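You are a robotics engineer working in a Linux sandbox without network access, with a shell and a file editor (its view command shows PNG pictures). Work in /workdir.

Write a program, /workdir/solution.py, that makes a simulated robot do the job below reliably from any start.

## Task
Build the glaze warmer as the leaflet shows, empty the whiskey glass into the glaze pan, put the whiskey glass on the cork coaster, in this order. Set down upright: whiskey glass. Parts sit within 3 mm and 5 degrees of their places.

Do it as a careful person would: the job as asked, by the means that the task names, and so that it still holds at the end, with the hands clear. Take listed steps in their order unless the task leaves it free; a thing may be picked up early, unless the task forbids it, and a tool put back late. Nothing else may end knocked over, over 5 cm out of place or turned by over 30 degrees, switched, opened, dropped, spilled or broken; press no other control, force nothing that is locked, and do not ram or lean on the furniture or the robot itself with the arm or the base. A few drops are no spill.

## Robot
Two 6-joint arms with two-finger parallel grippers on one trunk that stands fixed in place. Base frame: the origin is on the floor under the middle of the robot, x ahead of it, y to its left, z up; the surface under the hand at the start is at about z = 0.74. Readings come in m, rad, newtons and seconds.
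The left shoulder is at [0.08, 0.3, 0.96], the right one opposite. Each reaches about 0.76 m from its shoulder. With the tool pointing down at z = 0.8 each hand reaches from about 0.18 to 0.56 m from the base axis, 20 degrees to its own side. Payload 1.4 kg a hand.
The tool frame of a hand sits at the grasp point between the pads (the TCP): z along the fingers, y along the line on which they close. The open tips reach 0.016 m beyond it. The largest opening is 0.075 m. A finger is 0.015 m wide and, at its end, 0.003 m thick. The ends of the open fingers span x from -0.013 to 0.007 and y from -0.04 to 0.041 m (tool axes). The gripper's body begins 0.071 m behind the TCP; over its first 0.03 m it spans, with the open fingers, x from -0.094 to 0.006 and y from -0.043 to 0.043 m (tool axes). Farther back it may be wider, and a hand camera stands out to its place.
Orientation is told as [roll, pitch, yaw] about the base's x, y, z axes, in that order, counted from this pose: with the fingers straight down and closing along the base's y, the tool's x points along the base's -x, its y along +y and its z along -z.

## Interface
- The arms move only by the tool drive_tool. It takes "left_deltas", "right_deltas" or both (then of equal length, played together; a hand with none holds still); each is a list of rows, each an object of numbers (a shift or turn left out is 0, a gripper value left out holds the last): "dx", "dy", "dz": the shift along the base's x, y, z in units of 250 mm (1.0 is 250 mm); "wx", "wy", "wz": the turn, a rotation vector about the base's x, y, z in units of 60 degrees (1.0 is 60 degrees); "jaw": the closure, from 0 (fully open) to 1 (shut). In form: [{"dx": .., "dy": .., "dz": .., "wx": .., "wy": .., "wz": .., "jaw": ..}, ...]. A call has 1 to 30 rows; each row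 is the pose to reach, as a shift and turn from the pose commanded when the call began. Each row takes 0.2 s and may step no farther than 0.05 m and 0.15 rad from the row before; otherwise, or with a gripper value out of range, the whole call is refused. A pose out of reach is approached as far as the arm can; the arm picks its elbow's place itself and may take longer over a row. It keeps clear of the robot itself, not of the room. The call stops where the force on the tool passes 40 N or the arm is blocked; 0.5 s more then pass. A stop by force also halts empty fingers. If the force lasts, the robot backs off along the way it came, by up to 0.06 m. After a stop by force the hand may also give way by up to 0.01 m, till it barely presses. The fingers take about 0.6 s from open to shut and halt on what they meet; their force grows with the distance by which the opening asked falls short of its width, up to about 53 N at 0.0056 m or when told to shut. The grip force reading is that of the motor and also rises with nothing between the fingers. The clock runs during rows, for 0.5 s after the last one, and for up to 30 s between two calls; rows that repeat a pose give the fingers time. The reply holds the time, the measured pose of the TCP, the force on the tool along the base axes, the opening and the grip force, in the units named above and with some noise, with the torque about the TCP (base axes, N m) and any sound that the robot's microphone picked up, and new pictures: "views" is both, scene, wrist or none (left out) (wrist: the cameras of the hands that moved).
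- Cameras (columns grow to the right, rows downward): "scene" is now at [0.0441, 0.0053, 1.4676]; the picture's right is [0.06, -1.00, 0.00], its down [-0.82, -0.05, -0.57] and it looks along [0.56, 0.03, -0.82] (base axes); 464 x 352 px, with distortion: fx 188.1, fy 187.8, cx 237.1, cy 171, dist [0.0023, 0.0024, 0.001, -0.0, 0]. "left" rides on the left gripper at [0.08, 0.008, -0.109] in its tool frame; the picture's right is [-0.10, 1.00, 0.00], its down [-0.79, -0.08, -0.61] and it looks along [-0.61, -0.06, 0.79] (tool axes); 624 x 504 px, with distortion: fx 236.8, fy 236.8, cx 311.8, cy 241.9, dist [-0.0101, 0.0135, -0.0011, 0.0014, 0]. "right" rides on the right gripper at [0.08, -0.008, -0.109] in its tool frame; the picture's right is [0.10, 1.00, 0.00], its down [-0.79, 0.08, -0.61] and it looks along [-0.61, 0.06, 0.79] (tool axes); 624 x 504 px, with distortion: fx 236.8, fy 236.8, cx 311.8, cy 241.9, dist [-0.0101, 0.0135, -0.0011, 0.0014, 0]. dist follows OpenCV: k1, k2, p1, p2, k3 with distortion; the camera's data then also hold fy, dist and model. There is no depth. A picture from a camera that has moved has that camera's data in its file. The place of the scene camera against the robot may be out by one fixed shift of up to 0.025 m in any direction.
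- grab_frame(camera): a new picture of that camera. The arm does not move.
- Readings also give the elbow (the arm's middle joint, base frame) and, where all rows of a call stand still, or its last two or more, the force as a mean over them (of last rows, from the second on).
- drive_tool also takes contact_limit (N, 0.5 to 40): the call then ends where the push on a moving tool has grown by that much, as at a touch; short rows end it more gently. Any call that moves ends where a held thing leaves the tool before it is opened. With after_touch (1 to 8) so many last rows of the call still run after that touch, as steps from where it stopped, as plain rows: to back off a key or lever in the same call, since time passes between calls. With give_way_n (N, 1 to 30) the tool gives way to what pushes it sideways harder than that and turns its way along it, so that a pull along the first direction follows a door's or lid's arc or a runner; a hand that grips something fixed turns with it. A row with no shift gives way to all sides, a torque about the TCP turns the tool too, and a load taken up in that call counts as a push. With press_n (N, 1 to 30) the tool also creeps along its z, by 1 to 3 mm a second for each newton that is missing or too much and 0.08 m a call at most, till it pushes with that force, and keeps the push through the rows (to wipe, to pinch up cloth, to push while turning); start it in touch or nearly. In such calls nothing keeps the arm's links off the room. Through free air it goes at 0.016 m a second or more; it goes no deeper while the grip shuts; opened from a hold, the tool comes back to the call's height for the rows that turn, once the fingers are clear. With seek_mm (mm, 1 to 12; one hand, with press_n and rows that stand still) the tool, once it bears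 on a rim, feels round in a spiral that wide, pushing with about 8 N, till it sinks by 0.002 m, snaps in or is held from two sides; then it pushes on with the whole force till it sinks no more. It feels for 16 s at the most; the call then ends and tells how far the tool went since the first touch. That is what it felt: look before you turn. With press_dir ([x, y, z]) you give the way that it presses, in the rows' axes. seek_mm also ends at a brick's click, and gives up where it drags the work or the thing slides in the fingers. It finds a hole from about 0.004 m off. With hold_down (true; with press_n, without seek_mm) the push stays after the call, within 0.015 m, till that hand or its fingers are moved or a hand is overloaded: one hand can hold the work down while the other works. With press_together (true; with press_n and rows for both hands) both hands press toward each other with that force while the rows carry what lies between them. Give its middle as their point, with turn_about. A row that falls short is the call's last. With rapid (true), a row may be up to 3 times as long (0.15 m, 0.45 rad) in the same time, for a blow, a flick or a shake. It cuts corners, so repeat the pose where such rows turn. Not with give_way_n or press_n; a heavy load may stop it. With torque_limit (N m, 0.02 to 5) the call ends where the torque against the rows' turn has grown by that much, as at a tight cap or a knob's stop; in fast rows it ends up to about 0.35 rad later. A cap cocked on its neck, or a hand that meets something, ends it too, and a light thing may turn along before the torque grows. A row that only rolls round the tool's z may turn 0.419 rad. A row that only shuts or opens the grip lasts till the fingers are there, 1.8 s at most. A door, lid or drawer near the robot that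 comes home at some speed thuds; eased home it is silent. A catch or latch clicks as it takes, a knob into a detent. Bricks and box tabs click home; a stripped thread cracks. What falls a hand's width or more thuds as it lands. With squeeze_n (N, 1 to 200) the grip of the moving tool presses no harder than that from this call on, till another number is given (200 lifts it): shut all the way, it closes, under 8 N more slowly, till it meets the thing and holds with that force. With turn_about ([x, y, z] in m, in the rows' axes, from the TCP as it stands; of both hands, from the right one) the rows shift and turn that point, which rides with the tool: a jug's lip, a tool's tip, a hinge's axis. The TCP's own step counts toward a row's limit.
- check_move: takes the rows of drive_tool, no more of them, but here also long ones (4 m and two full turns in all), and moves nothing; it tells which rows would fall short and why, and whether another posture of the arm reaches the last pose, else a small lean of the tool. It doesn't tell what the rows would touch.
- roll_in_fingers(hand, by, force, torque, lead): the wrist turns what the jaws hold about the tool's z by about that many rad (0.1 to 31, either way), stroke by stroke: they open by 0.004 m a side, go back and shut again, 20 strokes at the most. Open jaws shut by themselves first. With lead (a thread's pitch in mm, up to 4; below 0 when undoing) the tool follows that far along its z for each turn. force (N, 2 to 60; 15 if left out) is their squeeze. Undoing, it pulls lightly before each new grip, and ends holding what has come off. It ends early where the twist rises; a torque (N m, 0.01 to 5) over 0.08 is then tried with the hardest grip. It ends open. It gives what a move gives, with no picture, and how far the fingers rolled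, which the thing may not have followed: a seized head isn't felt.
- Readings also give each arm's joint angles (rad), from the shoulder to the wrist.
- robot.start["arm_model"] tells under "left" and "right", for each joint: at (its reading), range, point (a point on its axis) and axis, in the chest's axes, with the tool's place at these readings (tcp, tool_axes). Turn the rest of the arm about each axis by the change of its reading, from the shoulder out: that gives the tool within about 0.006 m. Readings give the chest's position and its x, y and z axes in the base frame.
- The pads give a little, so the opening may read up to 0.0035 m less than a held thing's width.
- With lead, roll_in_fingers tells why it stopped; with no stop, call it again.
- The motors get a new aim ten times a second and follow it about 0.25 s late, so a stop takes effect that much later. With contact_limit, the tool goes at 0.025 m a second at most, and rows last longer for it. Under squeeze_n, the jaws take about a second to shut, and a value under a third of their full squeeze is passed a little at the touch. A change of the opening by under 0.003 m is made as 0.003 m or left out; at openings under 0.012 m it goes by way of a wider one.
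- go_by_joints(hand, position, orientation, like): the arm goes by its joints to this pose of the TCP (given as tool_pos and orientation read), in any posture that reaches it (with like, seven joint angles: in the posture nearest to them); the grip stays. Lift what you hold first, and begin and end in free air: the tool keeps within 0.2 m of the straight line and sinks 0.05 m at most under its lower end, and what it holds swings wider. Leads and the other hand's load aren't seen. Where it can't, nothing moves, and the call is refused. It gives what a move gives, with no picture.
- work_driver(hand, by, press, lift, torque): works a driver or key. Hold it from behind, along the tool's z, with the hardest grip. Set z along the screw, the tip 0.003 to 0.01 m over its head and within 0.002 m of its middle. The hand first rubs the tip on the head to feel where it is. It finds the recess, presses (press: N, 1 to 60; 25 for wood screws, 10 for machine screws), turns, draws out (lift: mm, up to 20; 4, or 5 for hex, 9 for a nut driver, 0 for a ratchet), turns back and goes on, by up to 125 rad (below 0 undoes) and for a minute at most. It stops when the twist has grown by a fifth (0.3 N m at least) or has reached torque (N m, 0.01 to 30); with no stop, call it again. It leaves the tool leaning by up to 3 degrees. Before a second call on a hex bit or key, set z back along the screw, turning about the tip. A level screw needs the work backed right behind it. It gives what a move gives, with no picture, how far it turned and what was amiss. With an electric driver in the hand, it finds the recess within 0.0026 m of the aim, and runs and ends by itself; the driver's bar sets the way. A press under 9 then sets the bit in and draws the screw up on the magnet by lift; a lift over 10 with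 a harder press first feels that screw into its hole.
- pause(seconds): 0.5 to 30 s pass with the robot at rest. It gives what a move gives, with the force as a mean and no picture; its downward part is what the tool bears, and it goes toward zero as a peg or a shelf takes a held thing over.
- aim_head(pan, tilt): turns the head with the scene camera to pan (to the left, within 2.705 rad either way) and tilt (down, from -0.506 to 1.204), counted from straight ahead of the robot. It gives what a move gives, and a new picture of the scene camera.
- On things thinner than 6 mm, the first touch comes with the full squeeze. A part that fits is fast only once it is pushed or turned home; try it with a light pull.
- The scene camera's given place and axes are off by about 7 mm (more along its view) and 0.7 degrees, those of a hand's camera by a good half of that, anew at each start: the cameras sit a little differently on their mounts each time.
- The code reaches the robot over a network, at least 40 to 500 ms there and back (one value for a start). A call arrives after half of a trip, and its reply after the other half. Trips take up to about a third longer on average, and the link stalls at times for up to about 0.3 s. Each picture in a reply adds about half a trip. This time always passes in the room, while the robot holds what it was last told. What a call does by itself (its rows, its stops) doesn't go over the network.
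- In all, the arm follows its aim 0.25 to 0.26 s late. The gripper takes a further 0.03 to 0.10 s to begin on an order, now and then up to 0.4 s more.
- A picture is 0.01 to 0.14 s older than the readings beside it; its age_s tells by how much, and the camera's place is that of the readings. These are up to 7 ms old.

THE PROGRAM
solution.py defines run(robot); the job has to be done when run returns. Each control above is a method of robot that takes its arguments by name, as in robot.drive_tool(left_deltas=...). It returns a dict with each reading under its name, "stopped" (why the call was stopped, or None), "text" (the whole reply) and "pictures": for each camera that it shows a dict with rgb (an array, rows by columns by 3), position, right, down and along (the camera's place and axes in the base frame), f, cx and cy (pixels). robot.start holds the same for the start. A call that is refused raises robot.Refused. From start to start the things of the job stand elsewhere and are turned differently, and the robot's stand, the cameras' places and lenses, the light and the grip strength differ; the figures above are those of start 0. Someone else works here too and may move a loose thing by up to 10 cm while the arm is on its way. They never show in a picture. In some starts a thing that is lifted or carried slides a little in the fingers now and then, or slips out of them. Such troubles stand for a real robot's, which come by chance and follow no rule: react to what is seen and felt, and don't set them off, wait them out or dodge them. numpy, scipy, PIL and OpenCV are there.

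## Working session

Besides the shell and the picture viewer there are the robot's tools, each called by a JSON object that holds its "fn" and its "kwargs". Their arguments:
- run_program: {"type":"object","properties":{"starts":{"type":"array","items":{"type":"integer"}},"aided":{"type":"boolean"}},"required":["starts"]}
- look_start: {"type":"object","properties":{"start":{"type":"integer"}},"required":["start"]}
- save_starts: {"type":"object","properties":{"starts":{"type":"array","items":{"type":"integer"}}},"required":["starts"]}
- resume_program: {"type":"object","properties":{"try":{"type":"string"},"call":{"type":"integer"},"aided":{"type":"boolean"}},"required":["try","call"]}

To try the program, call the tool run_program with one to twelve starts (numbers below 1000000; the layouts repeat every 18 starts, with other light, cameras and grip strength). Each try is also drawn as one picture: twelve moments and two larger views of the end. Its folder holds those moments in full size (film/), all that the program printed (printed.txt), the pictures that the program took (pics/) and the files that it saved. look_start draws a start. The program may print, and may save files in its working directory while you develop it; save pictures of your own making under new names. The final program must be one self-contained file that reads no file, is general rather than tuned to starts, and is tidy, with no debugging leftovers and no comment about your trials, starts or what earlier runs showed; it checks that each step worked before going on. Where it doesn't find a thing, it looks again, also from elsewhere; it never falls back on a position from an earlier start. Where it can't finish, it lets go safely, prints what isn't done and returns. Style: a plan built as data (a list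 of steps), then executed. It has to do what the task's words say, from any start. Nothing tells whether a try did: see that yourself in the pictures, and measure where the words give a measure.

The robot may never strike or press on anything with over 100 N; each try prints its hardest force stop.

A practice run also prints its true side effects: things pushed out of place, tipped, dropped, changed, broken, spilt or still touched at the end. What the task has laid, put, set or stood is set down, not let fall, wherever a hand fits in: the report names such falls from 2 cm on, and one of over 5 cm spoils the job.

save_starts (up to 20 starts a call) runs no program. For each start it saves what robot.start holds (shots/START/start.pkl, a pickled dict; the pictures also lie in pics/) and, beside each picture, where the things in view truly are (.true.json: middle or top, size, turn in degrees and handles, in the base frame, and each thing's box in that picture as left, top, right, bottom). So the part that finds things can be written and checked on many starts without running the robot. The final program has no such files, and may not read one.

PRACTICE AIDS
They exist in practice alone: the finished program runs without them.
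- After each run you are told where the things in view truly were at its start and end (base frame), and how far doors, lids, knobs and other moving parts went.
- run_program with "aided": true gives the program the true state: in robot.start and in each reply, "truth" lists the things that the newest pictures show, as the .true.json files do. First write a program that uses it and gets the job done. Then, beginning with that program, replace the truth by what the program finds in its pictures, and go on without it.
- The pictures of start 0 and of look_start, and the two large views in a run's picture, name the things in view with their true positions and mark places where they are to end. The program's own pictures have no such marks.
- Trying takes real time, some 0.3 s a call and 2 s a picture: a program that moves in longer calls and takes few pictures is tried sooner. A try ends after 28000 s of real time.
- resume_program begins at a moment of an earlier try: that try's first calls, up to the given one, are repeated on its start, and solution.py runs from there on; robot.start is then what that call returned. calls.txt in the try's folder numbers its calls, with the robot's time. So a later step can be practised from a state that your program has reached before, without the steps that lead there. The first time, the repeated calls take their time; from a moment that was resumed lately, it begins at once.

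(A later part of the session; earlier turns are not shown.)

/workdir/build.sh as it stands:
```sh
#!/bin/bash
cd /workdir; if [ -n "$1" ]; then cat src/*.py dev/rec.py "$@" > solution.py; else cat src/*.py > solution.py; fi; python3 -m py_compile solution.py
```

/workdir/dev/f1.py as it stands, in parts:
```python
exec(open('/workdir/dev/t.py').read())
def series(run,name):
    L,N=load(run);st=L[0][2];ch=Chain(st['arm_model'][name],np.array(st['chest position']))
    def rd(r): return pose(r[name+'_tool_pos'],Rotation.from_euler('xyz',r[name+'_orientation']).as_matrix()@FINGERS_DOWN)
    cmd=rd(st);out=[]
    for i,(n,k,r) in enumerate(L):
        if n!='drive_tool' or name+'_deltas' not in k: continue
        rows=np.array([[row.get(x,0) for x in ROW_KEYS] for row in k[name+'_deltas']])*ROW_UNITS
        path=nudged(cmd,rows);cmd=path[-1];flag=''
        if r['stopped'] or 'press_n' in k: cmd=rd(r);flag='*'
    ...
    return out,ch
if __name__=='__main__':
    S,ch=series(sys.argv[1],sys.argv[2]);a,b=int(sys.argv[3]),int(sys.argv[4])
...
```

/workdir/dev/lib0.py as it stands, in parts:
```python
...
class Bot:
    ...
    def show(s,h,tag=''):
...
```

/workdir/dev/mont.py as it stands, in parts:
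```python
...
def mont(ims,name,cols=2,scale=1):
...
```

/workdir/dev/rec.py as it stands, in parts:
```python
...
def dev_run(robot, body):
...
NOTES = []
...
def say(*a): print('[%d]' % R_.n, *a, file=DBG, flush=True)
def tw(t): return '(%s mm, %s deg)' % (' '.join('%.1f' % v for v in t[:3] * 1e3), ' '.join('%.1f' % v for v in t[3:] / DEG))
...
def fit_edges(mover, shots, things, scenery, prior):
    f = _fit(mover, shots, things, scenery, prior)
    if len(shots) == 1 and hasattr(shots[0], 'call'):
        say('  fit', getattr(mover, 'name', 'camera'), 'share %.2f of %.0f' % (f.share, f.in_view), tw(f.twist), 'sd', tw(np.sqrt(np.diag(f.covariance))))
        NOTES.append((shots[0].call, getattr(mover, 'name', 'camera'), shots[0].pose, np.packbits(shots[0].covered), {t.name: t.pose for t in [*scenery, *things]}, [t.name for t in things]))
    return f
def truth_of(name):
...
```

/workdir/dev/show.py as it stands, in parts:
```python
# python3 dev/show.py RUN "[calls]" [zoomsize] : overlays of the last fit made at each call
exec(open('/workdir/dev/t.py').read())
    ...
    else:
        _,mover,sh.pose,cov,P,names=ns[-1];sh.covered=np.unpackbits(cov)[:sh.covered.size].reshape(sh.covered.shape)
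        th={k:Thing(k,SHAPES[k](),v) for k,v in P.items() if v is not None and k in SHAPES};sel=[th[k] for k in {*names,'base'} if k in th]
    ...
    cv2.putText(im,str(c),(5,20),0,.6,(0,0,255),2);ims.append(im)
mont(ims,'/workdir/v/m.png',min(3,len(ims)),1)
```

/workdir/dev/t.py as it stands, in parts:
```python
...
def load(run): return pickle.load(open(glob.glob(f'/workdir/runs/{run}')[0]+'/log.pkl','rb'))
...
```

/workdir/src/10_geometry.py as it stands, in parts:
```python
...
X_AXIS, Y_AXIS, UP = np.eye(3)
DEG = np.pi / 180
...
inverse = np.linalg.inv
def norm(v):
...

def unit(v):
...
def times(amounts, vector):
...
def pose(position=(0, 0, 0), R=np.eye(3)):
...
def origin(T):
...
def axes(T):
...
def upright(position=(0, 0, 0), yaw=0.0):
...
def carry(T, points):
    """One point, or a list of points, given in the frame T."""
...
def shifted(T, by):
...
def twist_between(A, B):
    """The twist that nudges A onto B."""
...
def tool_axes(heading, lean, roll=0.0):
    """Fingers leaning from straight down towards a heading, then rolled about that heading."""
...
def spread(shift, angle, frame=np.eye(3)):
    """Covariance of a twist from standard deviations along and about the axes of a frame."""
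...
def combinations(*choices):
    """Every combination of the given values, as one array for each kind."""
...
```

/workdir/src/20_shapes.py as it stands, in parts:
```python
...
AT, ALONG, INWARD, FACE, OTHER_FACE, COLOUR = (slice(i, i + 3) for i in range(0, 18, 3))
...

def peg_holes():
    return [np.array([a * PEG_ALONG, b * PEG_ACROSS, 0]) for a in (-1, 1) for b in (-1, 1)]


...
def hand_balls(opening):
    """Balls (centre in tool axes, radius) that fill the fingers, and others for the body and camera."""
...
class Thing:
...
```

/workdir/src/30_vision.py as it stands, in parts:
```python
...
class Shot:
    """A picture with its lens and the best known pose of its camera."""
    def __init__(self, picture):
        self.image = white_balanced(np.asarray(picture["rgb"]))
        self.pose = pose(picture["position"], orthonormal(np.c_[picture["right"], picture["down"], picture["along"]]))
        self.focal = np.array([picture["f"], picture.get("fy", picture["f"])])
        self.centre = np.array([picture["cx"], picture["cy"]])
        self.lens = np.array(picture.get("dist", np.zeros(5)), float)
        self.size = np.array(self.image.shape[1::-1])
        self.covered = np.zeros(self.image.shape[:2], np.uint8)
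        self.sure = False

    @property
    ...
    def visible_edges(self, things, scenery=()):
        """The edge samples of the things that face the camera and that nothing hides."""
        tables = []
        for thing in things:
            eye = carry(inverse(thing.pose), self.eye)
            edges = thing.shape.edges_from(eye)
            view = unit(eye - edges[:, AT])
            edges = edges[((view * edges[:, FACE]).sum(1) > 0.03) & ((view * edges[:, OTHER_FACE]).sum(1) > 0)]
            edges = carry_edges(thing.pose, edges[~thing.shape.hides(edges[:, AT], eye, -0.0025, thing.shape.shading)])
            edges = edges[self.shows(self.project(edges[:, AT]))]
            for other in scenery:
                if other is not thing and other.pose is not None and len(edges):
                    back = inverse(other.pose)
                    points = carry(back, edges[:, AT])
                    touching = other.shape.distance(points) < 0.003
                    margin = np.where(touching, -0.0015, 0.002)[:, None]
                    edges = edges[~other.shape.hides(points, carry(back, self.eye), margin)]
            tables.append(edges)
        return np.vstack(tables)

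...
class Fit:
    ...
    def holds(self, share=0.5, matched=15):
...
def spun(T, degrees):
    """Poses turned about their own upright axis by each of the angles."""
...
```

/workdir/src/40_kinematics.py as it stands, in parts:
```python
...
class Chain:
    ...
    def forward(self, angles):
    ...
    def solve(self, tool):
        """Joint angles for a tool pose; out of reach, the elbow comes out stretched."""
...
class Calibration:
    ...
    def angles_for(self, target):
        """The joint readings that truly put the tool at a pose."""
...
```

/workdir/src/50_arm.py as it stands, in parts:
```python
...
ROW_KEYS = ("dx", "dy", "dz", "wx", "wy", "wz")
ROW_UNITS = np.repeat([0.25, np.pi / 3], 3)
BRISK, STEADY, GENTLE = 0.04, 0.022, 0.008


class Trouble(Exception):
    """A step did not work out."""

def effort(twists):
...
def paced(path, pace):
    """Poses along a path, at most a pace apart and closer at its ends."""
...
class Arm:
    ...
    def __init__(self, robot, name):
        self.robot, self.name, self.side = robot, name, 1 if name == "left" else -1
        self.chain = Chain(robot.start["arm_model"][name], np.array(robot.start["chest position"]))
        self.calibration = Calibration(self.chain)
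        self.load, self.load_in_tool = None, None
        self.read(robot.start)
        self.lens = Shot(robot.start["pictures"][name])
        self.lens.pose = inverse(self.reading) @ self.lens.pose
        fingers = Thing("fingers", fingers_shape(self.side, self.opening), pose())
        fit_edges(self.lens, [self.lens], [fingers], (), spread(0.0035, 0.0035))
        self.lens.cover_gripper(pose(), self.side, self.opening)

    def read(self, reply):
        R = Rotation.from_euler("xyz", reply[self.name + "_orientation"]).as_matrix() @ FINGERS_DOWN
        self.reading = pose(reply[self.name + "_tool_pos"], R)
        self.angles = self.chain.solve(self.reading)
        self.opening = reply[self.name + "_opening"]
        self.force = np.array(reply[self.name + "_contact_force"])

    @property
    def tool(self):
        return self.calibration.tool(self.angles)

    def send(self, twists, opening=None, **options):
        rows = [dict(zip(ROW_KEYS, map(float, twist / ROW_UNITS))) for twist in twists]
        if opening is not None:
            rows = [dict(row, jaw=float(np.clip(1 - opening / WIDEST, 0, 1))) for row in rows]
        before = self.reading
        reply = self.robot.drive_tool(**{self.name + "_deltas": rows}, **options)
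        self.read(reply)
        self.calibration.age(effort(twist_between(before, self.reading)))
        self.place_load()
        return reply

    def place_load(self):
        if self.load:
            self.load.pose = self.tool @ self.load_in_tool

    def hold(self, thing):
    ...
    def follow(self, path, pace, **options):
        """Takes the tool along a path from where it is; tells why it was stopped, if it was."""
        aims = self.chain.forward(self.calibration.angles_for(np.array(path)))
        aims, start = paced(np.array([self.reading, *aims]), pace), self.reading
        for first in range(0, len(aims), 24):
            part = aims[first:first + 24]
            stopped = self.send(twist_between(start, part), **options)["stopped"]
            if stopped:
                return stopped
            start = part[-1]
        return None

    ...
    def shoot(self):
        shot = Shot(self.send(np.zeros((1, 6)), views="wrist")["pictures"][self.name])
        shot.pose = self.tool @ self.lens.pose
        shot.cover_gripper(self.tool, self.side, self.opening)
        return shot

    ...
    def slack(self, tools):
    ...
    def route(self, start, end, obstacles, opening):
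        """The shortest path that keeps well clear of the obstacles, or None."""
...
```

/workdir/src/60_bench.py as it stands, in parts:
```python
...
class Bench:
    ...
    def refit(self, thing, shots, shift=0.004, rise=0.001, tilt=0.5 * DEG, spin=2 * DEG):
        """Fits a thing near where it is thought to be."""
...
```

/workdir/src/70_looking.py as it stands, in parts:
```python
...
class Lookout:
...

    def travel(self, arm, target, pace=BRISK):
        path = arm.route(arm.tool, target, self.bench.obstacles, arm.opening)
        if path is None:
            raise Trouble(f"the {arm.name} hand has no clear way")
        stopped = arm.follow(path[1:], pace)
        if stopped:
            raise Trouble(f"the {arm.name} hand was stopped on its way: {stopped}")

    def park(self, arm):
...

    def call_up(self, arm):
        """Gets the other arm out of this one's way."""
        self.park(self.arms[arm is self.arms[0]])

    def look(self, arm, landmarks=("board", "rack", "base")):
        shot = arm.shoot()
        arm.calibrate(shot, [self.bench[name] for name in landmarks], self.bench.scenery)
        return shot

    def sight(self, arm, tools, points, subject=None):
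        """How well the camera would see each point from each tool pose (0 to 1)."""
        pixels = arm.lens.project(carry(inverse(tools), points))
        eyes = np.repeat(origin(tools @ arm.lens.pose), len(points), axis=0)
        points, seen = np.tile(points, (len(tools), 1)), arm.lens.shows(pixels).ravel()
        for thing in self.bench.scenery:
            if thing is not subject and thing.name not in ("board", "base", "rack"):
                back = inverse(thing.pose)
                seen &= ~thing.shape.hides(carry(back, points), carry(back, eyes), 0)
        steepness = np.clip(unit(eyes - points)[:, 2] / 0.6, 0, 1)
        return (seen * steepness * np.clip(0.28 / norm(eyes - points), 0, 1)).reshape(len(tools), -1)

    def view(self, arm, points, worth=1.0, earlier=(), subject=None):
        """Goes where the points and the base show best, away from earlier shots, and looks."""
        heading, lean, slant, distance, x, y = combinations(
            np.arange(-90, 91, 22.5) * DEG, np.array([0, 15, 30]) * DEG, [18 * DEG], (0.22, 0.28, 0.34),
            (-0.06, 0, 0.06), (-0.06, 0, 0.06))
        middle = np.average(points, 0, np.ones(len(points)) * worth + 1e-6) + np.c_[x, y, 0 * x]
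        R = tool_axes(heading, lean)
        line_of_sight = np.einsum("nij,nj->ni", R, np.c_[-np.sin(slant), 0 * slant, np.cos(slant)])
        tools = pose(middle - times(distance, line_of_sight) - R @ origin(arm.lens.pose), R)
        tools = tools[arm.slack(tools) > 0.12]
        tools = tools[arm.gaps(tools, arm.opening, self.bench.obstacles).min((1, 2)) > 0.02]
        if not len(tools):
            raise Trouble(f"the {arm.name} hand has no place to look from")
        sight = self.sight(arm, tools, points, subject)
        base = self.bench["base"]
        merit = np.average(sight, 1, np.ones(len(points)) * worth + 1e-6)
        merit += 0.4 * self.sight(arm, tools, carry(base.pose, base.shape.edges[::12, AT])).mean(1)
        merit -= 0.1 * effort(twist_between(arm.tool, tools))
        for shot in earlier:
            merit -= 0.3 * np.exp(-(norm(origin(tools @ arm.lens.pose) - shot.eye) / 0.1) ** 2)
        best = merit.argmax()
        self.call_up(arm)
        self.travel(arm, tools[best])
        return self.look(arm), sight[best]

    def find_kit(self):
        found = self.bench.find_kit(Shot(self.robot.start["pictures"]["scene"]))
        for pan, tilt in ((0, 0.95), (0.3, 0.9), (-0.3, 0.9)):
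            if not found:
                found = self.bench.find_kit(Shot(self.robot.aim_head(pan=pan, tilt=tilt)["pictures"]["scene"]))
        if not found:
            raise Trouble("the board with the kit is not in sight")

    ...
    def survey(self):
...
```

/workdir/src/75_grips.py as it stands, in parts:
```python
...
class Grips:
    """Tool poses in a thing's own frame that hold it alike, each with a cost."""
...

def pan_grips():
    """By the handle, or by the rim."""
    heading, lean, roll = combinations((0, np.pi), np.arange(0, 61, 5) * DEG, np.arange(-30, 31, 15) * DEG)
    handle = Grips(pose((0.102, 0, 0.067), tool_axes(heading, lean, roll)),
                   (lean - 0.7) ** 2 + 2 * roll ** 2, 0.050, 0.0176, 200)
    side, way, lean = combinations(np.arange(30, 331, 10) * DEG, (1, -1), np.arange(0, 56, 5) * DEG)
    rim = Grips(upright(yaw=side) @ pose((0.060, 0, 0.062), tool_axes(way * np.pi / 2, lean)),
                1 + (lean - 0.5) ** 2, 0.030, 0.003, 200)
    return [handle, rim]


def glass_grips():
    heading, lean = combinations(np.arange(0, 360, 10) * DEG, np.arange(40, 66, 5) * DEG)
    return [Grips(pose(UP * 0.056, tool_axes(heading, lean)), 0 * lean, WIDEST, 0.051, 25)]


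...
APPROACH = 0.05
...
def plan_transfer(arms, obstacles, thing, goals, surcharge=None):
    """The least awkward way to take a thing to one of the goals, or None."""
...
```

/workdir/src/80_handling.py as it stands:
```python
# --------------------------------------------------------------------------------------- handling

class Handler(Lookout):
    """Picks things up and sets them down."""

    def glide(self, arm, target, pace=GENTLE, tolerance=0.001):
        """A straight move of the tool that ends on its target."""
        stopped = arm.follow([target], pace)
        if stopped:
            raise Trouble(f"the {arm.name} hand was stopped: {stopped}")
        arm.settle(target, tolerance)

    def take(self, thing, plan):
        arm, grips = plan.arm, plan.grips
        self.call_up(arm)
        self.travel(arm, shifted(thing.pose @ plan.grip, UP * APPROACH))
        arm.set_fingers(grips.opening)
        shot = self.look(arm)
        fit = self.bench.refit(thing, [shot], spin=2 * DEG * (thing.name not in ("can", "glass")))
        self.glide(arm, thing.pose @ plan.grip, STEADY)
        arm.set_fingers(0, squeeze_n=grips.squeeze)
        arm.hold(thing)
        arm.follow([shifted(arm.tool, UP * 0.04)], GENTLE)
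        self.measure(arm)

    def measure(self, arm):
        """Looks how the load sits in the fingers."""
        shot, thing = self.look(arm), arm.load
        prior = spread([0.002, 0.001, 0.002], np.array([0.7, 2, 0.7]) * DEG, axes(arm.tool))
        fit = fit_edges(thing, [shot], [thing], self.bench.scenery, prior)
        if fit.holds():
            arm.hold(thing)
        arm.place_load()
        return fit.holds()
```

View /workdir/v/m.png

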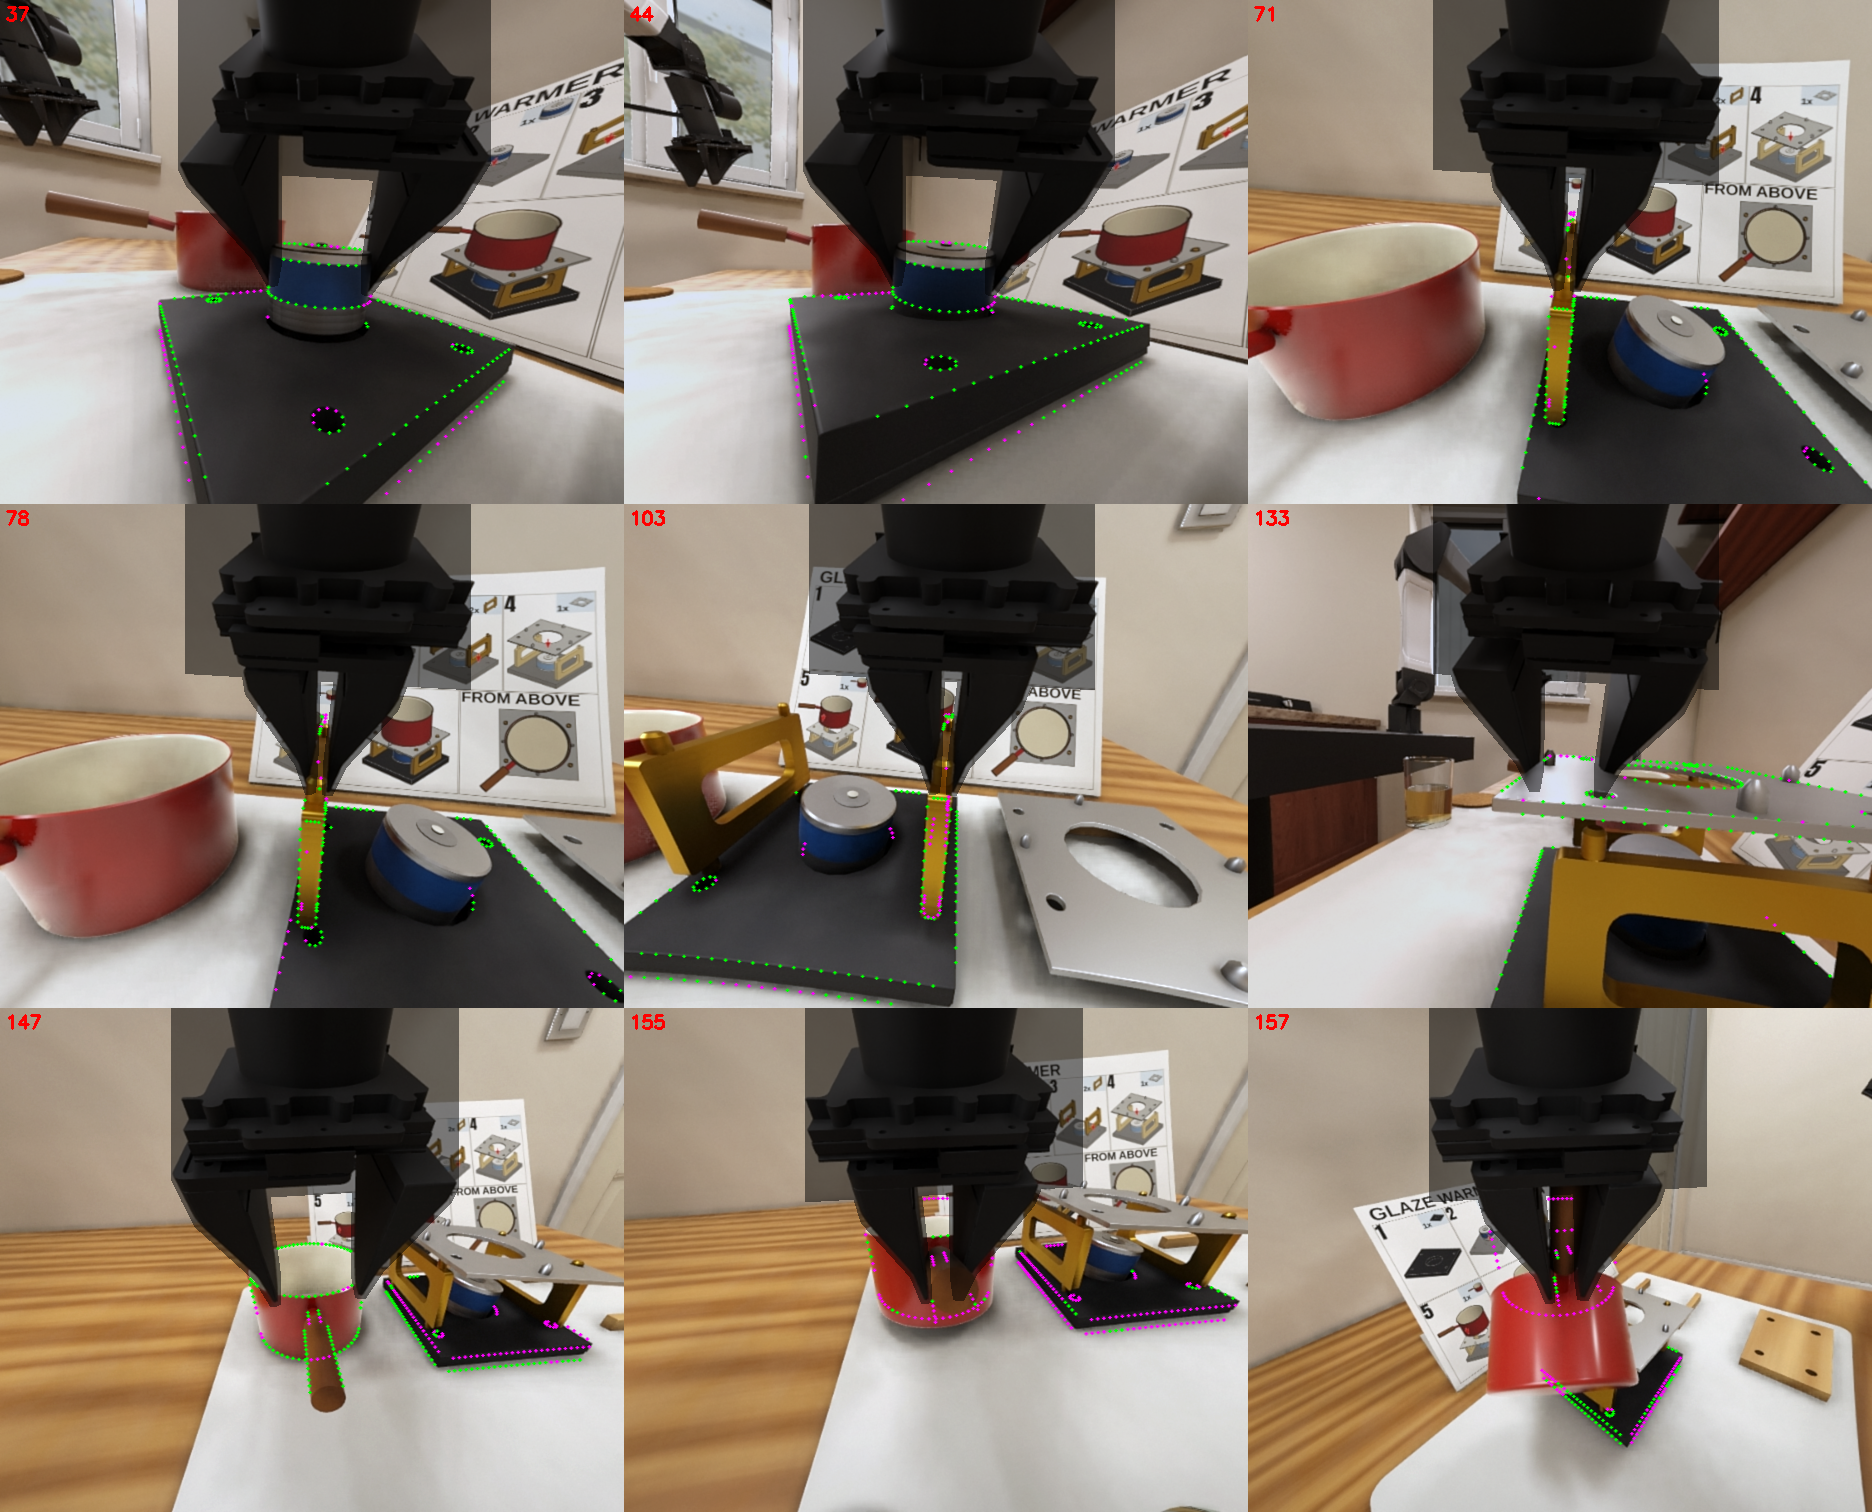

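```bash
cd /workdir && export OMP_NUM_THREADS=1 OPENBLAS_NUM_THREADS=1 && cat > dev/f2.py <<'EOF'
exec(open('/workdir/dev/f1.py').read().split("if __name__")[0])
S,ch=series('010_start4','right');L,N=load('010_start4');M=dict(N);S={s[0]:s for s in S}
q0=S[M['A']][1];r0=S[M['A']];f=lambda v:' '.join('%3.0f'%x for x in v)
for j in range(6):
    ss=[S[M['A']+1+32*j+k] for k in range(32)]
    c=np.array([s[1]-q0 for s in ss])*1e3;q=np.array([s[2]-q0 for s in ss])*1e3;raw=np.array([s[3]-r0[3]+r0[2]-q0 for s in ss])*1e3
    if j==0: print('  c',f(c[:,j]))
    print(j,'q',f(q[:,j]));print('  e',f(q[:,j]-c[:,j]),' others sd',np.round(q.std(0),1))
for a,b,st in (('B','C',1),('C','D',2),('D','E',2),('E','F',2)):
    ss=[S[i] for i in range(M[a]+st,M[b]+1,st)];e=np.array([twist_between(s[4],s[5]) for s in ss]);q=np.array([s[2]-s[1] for s in ss])
    print(a,'mean',np.round(e.mean(0)*1e3,1),'sd',np.round(e.std(0)*1e3,1),'\n   q mean',np.round(q.mean(0)*1e3,1),'sd',np.round(q.std(0)*1e3,1))
EOF
python3 dev/f2.py
```

```text
  c   3   6   9  12  15  18  21  24  21  18  15  12   9   6   3  -0  -3  -6  -9 -12 -15 -18 -21 -24 -21 -18 -15 -12  -9  -6  -3  -0
0 q  -1   2   6   7  13  15  17  22  20  17  18  16  11   9   5   3  -1   0  -5  -7 -11 -15 -18 -19 -15 -19 -14 -13 -12  -7  -5  -3
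  e  -4  -4  -3  -5  -2  -3  -4  -2  -1  -1   3   4   2   3   2   3   2   6   4   5   4   3   3   5   6  -1   1  -1  -3  -1  -2  -3  others sd [12.5  0.7  1.3  2.   2.8  2.2]
1 q   1   2   6   6   8  14  16  20  18  17  18  17  17  14  13  13   2   2   3   1  -2  -8 -10 -11 -12 -13 -12 -11 -11 -12  -5  -4
  e  -2  -4  -3  -6  -7  -4  -5  -4  -3  -1   3   5   8   8  10  13   5   8  12  13  13  10  11  13   9   5   3   1  -2  -6  -2  -4  others sd [ 1.4 11.1  2.1  2.8  1.5  0.8]
2 q   1   3   7   9  17  16  17  30  30  19  15  11   9   7   6   5   1  -2  -8 -10 -17 -18 -21 -20 -19 -14 -13 -15 -14 -12  -3   2
  e  -2  -3  -2  -3   2  -2  -4   6   9   1   0  -1   0   1   3   5   4   4   1   2  -2   0   0   4   2   4   2  -3  -5  -6   0   2  others sd [ 1.5  2.  14.3  3.6  1.2  0.9]
3 q   3   0  -0  14  15  10  15  16  15  19  16  16  16  15   7   7   8  -9  -9 -10 -12 -14 -12 -23 -24 -23 -19 -19  -6  -6 -10  -6
  e  -0  -6  -9   2  -0  -8  -6  -8  -6   1   1   4   7   9   4   7  11  -3  -0   2   3   4   9   1  -3  -5  -4  -7   3  -0  -7  -6  others sd [ 1.3  1.1  3.5 13.7  1.5  0.6]
4 q  -1   4   5   5  11  17  16  15  16  15  15  16  15   9  10   1   0  -3  -4  -3 -12 -13 -21 -18 -18 -19 -20 -15 -15  -7  -8  -8
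  e  -4  -2  -4  -7  -4  -1  -5  -9  -5  -3   0   4   6   3   7   1   3   3   5   9   3   5   0   6   3  -1  -5  -3  -6  -1  -5  -8  others sd [ 1.5  0.7  2.3  3.3 12.7  2.1]
5 q   1   1   6   6  13  12  12  19  19  19  19  17  11   9  10   9   3   3  -4  -4 -10 -10 -10 -18 -19 -18 -18 -18  -9 -10  -3  -2
  e  -2  -5  -3  -6  -2  -6  -9  -5  -2   1   4   5   2   3   7   9   6   9   5   8   5   8  11   6   2   0  -3  -6  -0  -4   0  -2  others sd [ 1.2  0.8  2.9  3.   2.8 12.2]
B mean [ 0.  -0.5 -0.2 -3.5  1.6  1. ] sd [0. 0. 0. 0. 0. 0.] 
   q mean [-0.2  1.6 -2.1  3.   1.6 -2.2] sd [0. 0. 0. 0. 0. 0.]
C mean [-0.5  0.2 -0.5 -0.6  3.1  0.1] sd [1.2 0.7 2.3 2.  5.3 1.1] 
   q mean [ 0.7  1.8 -1.3  2.8 -0.5  1. ] sd [2.7 7.1 6.8 4.6 2.7 2.4]
D mean [-0.4  0.  -0.2  0.7  2.3  0. ] sd [0.3 0.3 0.6 1.6 2.  1.9] 
   q mean [-0.1  0.3 -0.2  1.9 -1.5  0.6] sd [1.  1.3 2.3 2.9 2.  2.3]
E mean [-0.1  0.5  2.5  1.  -5.5 -3.4] sd [0.4 0.4 1.  2.4 4.1 2. ] 
   q mean [ 2.3 -5.1 -1.1  1.8  4.   4.5] sd [1.3 3.4 3.4 3.9 2.9 2.2]
```

```bash
cd /workdir && export OMP_NUM_THREADS=1 OPENBLAS_NUM_THREADS=1
python3 - <<'EOF'
import re
def sub(f,a,b,n=1):
    s=open(f).read(); assert a in s,(f,a); open(f,'w').write(s.replace(a,b,n))
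sub('src/20_shapes.py','''def peg_holes():''','''class Balls:
    """A shape made of balls, each a centre and a radius."""

    def __init__(self, balls):
        self.centres, self.radii = balls[:, :3], balls[:, 3]

    def distance(self, points):
        squares = (points ** 2).sum(-1)[..., None] - 2 * points @ self.centres.T + (self.centres ** 2).sum(-1)
        return (np.sqrt(np.maximum(squares, 0)) - self.radii).min(-1)

    def hides(self, points, eye, grow):
        ray, out = (eye - points)[:, None], self.centres - points[:, None]
        share = np.clip((out * ray).sum(-1) / (ray ** 2).sum(-1), 0, 1)
        return (norm(out - times(share, ray)) < self.radii + grow).any(-1)


def peg_holes():''')
sub('src/30_vision.py','''        self.sure = False
''','''        self.in_front = []
        self.sure = False
''')
sub('src/30_vision.py','for other in scenery:','for other in [*scenery, *self.in_front]:')
sub('src/50_arm.py','''BRISK, STEADY, GENTLE = 0.04, 0.022, 0.008
''','''BRISK, STEADY, GENTLE = 0.04, 0.022, 0.008

# A dying wiggle of all joints, which lets each come to rest in the middle of its friction.
WIGGLE = np.outer(np.repeat([1, -0.8, 0.65, -0.5, 0.4, -0.3, 0.2, -0.1, 0], 2), [8, 16, -14, 14, 14, 12]) / 1000
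''')
sub('src/50_arm.py','''        self.read(robot.start)
''','''        self.read(robot.start)
        self.aim = self.reading
''')
sub('src/50_arm.py','''    def send(self, twists, opening=None, **options):
        rows = [dict(zip(ROW_KEYS, map(float, twist / ROW_UNITS))) for twist in twists]
''','''    @property
    def body(self):
        """The arm and hand as a thing in the room."""
        joints, hand = self.chain.joints(self.angles), np.vstack(hand_balls(self.opening))
        links = np.vstack([np.linspace(a, b, 7) for a, b in zip(joints, joints[1:])])
        balls = [np.c_[links, np.full(len(links), 0.045)], np.c_[carry(self.tool, hand[:, :3]), hand[:, 3]]]
        return Thing(self.name + " arm", Balls(np.vstack(balls)), pose())

    def send(self, aims, opening=None, **options):
        """Drives through poses given as readings."""
        rows = [dict(zip(ROW_KEYS, map(float, twist / ROW_UNITS))) for twist in twist_between(self.aim, np.array(aims))]
''')
sub('src/50_arm.py','''        self.read(reply)
        self.calibration.age''','''        self.read(reply)
        self.aim = self.reading if reply["stopped"] else aims[-1]
        self.calibration.age''')
s=open('src/50_arm.py').read()
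a=s.index('        aims, start = paced(');b=s.index('        shot.pose = self.tool @ self.lens.pose\n        shot.cover')
s=s[:a]+'''        aims = paced(np.array([self.aim, *aims]), pace)
        for first in range(0, len(aims), 24):
            stopped = self.send(aims[first:first + 24], **options)["stopped"]
            if stopped:
                return stopped
        return None

    def ease(self, target):
        """A short move that ends in a wiggle; tells why it was stopped, if it was."""
        start, end = self.chain.solve(self.aim), self.calibration.angles_for(target)
        share = np.minimum(np.arange(1, len(WIGGLE) + 1) / 8, 1)
        return self.send(self.chain.forward(start + times(share, end - start) + WIGGLE))["stopped"]

    def set_fingers(self, opening, **options):
        self.send([self.aim] * 2, opening, **options)

    def shoot(self):
        shot = Shot(self.send([self.aim], views="wrist")["pictures"][self.name])
'''+s[b:]
open('src/50_arm.py','w').write(s)

sub('src/70_looking.py','''    def travel(self, arm, target, pace=BRISK):
        path = arm.route(arm.tool, target, self.bench.obstacles, arm.opening)
''','''    def other(self, arm):
        return self.arms[arm is self.arms[0]]

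    def travel(self, arm, target, pace=BRISK):
        path = arm.route(arm.tool, target, self.bench.obstacles + [self.other(arm).body], arm.opening)
''')
sub('src/70_looking.py','''    def call_up(self, arm):
        """Gets the other arm out of this one's way."""
        self.park(self.arms[arm is self.arms[0]])

''','')
sub('src/70_looking.py','''        shot = arm.shoot()
''','''        shot = arm.shoot()
        shot.in_front = [self.other(arm).body]
''')
sub('src/70_looking.py','''        for thing in self.bench.scenery:
            if thing is not subject''','''        for thing in self.bench.scenery + [self.other(arm).body]:
            if thing is not subject''')
s=open('src/70_looking.py').read()
a=s.index('    def view(');b=s.index('    def find_kit(')
s=s[:a]+'''    def viewpoints(self, arm, middle, leans):
        """Tool poses within reach, and clear of everything, whose camera faces a point."""
        heading, lean, slant, distance = combinations(
            np.arange(-105, 106, 15) * DEG, np.array(leans) * DEG, np.array([5, 18, 30]) * DEG, (0.22, 0.27, 0.33))
        R = tool_axes(heading, lean)
        line_of_sight = np.einsum("nij,nj->ni", R, np.c_[-np.sin(slant), 0 * slant, np.cos(slant)])
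        tools = pose(middle - times(distance, line_of_sight) - R @ origin(arm.lens.pose), R)
        tools = tools[arm.slack(tools) > 0.12]
        if len(tools):
            gaps = arm.gaps(tools, arm.opening, self.bench.obstacles + [self.other(arm).body]).min(2)
            tools = tools[(gaps.min(1) > 0.02) & (gaps[:, -1] > 0.06)]
        if not len(tools):
            raise Trouble(f"the {arm.name} hand has no place to look from")
        return tools

    def sight_of_base(self, arm, tools):
        base = self.bench["base"]
        return self.sight(arm, tools, carry(base.pose, base.shape.edges[::12, AT])).mean(1)

    def view(self, arm, points, worth=1.0, earlier=(), subject=None):
        """Goes where the points and the base show best, away from earlier shots, and looks."""
        self.park(self.other(arm))
        worth = np.ones(len(points)) * worth + 1e-6
        tools = self.viewpoints(arm, np.average(points, 0, worth), (0, 15, 30))
        sight = self.sight(arm, tools, points, subject)
        merit = np.average(sight, 1, worth) + 0.4 * self.sight_of_base(arm, tools)
        merit -= 0.1 * effort(twist_between(arm.tool, tools))
        for shot in earlier:
            merit -= 0.3 * np.exp(-(norm(origin(tools @ arm.lens.pose) - shot.eye) / 0.1) ** 2)
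        self.travel(arm, tools[merit.argmax()])
        return self.look(arm), sight[merit.argmax()]

    def watch(self, arm):
        """Brings the other hand's camera to where it sees the arm's load from the side."""
        watcher, load = self.other(arm), arm.load
        tools = self.viewpoints(watcher, load.position, (0, 15, 30, 45))
        lines = unit(load.position - origin(tools @ watcher.lens.pose))
        own_line = unit((load.position - origin(arm.tool @ arm.lens.pose)) * [1, 1, 0])
        merit = self.sight(watcher, tools, carry(load.pose, load.shape.edges[::8, AT]), load).mean(1)
        merit += 0.7 * self.sight_of_base(watcher, tools) + np.abs(np.cross(lines, own_line)[:, 2])
        self.travel(watcher, tools[merit.argmax()])

'''+s[b:]
open('src/70_looking.py','w').write(s)
s=open('src/75_grips.py').read()
a=s.index('def pan_grips');b=s.index('def glass_grips')
s=s[:a]+'''def pan_grips():
    """By the rim: held by its round handle, the pan would swivel down."""
    side, way, lean = combinations(np.arange(30, 331, 10) * DEG, (1, -1), np.arange(0, 56, 5) * DEG)
    poses = upright(yaw=side) @ pose((0.060, 0, 0.062), tool_axes(way * np.pi / 2, lean))
    return [Grips(poses, (lean - 0.5) ** 2, 0.030, 0.003, 200)]


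'''+s[b:]
open('src/75_grips.py','w').write(s)
open('src/80_handling.py','w').write('''# --------------------------------------------------------------------------------------- handling

class Handler(Lookout):
    """Picks things up and sets them down."""

    def settle(self, arm, target, tolerance=0.001):
        """Brings the tool to rest on a target in free air."""
        for _ in range(3):
            stopped = arm.ease(target)
            if stopped:
                raise Trouble(f"the {arm.name} hand was stopped: {stopped}")
            arm.aim = arm.reading
            error = twist_between(arm.tool, target)
            if norm(error[:3]) + 0.05 * norm(error[3:]) < tolerance:
                break

    def take(self, thing, plan):
        arm, grips = plan.arm, plan.grips
        self.park(self.other(arm))
        self.travel(arm, shifted(thing.pose @ plan.grip, UP * APPROACH))
        arm.set_fingers(grips.opening)
        self.settle(arm, shifted(thing.pose @ plan.grip, UP * APPROACH), 0.02)
        shot = self.look(arm)
        fit = self.bench.refit(thing, [shot], spin=2 * DEG * (thing.name not in ("can", "glass")))
        arm.follow([thing.pose @ plan.grip], GENTLE)
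        self.settle(arm, thing.pose @ plan.grip, 0.002)
        arm.set_fingers(0, squeeze_n=grips.squeeze)
        arm.hold(thing)
        self.measure(arm, [self.look(arm)], False)
        arm.follow([shifted(arm.tool, UP * 0.04)], GENTLE)
        self.measure(arm, [self.look(arm)], False)

    def measure(self, arm, shots, keep=True):
        """Looks how the load sits in the fingers."""
        thing = arm.load
        prior = spread([0.002, 0.001, 0.002], np.array([0.7, 2, 0.7]) * DEG, axes(arm.tool))
        fit = fit_edges(thing, shots, [thing], self.bench.scenery, prior)
        if fit.holds() and keep:
            arm.hold(thing)
        arm.place_load()
        return fit.holds()


''')
sub('dev/rec.py','''    if len(shots) == 1 and hasattr(shots[0], 'call'):
        say('  fit', getattr''','''    if len(shots) <= 2 and hasattr(shots[0], 'call'):
        say('  fit', [s.call for s in shots], getattr''')
sub('dev/rec.py','''        NOTES.append((shots[0].call, getattr(mover, 'name', 'camera'), shots[0].pose, np.packbits(shots[0].covered), {t.name: t.pose for t in [*scenery, *things]}, [t.name for t in things]))''',
'''        for s in shots: NOTES.append((s.call, getattr(mover, 'name', 'camera'), s.pose, np.packbits(s.covered), {t.name: t.pose for t in [*scenery, *things]}, [t.name for t in things], [np.c_[t.shape.centres, t.shape.radii] for t in s.in_front]))''')
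sub('dev/show.py',"_,mover,sh.pose,cov,P,names=ns[-1];","_,mover,sh.pose,cov,P,names,fr=ns[-1];sh.in_front=[Thing('arm',Balls(b),pose()) for b in fr];")
sub('dev/show.py',"mont(ims,'/workdir/v/m.png',min(3,len(ims)),1)","mont(ims,'/workdir/v/m.png',min(3,len(ims)),float(sys.argv[4]) if len(sys.argv)>4 else .75)")
EOF
cat > dev/x4.py <<'EOF'

def seat(j, arm, goal, depth):
    thing, w = arm.load, j.other(arm)
    def aim(h): return shifted(goal, UP * h) @ inverse(arm.load_in_tool)
    def off(): return twist_between(goal, thing.pose)
    def both():
        shots = [j.look(arm), j.look(w)]
        j.measure(arm, shots[:1], False); j.measure(arm, shots[1:], False); j.measure(arm, shots)
    j.travel(arm, aim(depth + 0.025), STEADY)
    j.settle(arm, aim(depth + 0.02), 0.004)
    j.watch(arm)
    both(); say('hover', tw(off()))
    for attempt in range(3):
        for k in range(4):
            j.settle(arm, aim(depth + 0.006), 1); say('moved', tw(off()))
            both(); say('hover', tw(off()), arm.force)
            if norm(off()[:2]) + 0.05 * abs(off()[5]) < 0.0006: break
        arm.ease(aim(depth - 0.005)); say('enter', tw(off()), arm.force)
        if off()[2] < depth - 0.0025:
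            arm.ease(aim(-0.0015)); say('down', tw(off()), arm.force)
            both(); say('seated', tw(off()))
            if off()[2] < 0.002: break
        else: both(); say('stuck', tw(off()))
def body(robot):
    j = Handler(robot); j.survey(); b = j.bench; B = b['base'].pose
    for n, goals, depth in (('can', spun(B @ pose(UP * .007), range(0, 360, 10)), .010), ('far frame', spun(B @ pose((0, .06, .017)), (0, 180)), .009), ('near frame', spun(B @ pose((0, -.06, .017)), (0, 180)), .009), ('plate', spun(B @ pose(UP * .079), (0, 180)), .009), ('pan', spun(B @ pose(UP * .083), [135]), .009)):
        p = plan_transfer(j.arms, b.obstacles, b[n], goals); arm = p.arm
        say('=====', n, arm.name, p.cost)
        j.take(b[n], p); say('opening', arm.opening, R_.last[arm.name + '_grasp_force'], arm.force)
        seat(j, arm, p.goal, depth)
        arm.set_fingers(p.grips.opening); arm.hold(None)
        arm.follow([shifted(arm.tool, UP * 0.05)], GENTLE)
        b.refit(b[n], [j.look(arm), j.look(j.other(arm))]); say('left at', tw(twist_between(p.goal, b[n].pose))); truth_of(n.split()[-1]); truth_of('base')
    for a in j.arms: j.park(a)
def run(robot): dev_run(robot, body)
EOF
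./build.sh dev/x4.py; cat dev/fake.py | head -50
```

```text
# kinematic stand-in robot for dry runs (no pictures)
class Fake:
    class Refused(Exception): pass
    def __init__(s,n):
        s.start=pickle.load(open(f'/workdir/shots/{n}/start.pkl','rb'));s.state=dict(s.start);s.rows=0
    def drive_tool(s,**kw):
        h='left' if 'left_deltas' in kw else 'right';rows=kw[h+'_deltas'];assert len(rows)<=30
        T=pose(s.state[h+'_tool_pos'],Rotation.from_euler('xyz',s.state[h+'_orientation']).as_matrix()@FINGERS_DOWN)
        P=nudged(T,np.array([[r[k] for k in ROW_KEYS] for r in rows])*ROW_UNITS);Q=np.array([T,*P]);d=twist_between(Q[:-1],Q[1:])
        assert norm(d[:,:3]).max()<.05 and norm(d[:,3:]).max()<.15,d
        s.rows+=len(rows);s.state=dict(s.state);s.state[h+'_tool_pos']=origin(P[-1]);s.state[h+'_orientation']=Rotation.from_matrix(axes(P[-1])@FINGERS_DOWN).as_euler('xyz')
        if 'jaw' in rows[-1]: s.state[h+'_opening']=WIDEST*(1-rows[-1]['jaw'])
        return s.state
```

{"fn": "run_program", "kwargs": {"starts": [4], "aided": true}}

```text
start 4: the program ran to its end; ended at 601 s after 242 calls; force stops 0; side effects: none; picture: runs/011_start4/film.png
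truly, at the start (base frame, m): fuel can middle [0.291, -0.041, 0.772], turned 88.0 degrees; side frame middle [0.308, -0.265, 0.797], turned 0.0 degrees; side frame middle [0.356, -0.265, 0.797], turned 0.0 degrees; top plate middle [0.512, -0.27, 0.774], turned -90.0 degrees; glaze pan middle [0.468, 0.1, 0.794], turned -180.0 degrees; whiskey glass middle [0.275, 0.059, 0.792], turned -56.0 degrees; cork coaster middle [0.287, 0.166, 0.755], turned -3.0 degrees; white prep board middle [0.442, -0.085, 0.754], turned -90.0 degrees; warmer base middle [0.502, -0.085, 0.76], turned -90.0 degrees; glaze warmer leaflet middle [0.748, -0.128, 0.873], turned -91.0 degrees
truly, at the end (base frame, m): fuel can middle [0.502, -0.084, 0.778], turned 78.0 degrees; side frame middle [0.502, -0.145, 0.8], turned -90.0 degrees; side frame middle [0.503, -0.025, 0.8], turned -90.0 degrees; top plate middle [0.503, -0.085, 0.837], turned -90.0 degrees; glaze pan middle [0.485, 0.057, 0.794], turned -178.0 degrees; whiskey glass middle [0.275, 0.059, 0.792], turned -56.0 degrees; cork coaster middle [0.287, 0.166, 0.755], turned -4.0 degrees; warmer base middle [0.502, -0.085, 0.76], turned -90.0 degrees; white prep board middle [0.442, -0.085, 0.754], turned -90.0 degrees; glaze warmer leaflet middle [0.748, -0.128, 0.873], turned -91.0 degrees
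Traceback (most recent call last):
  File "solution.py", line 1360, in dev_run
    try: body(R_)
         ~~~~^^^^
  File "solution.py", line 1410, in body
    seat(j, arm, p.goal, depth)
    ~~~~^^^^^^^^^^^^^^^^^^^^^^^
  File "solution.py", line 1391, in seat
    j.watch(arm)
    ~~~~~~~^^^^^
  File "solution.py", line 1171, in watch
    tools = self.viewpoints(watcher, load.position, (0, 15, 30, 45))
  File "solution.py", line 1148, in viewpoints
    raise Trouble(f"the {arm.name} hand has no place to look from")
<run_path>.Trouble: the left hand has no place to look from

calls 242 sim time 600.5 cpu 48.7
```

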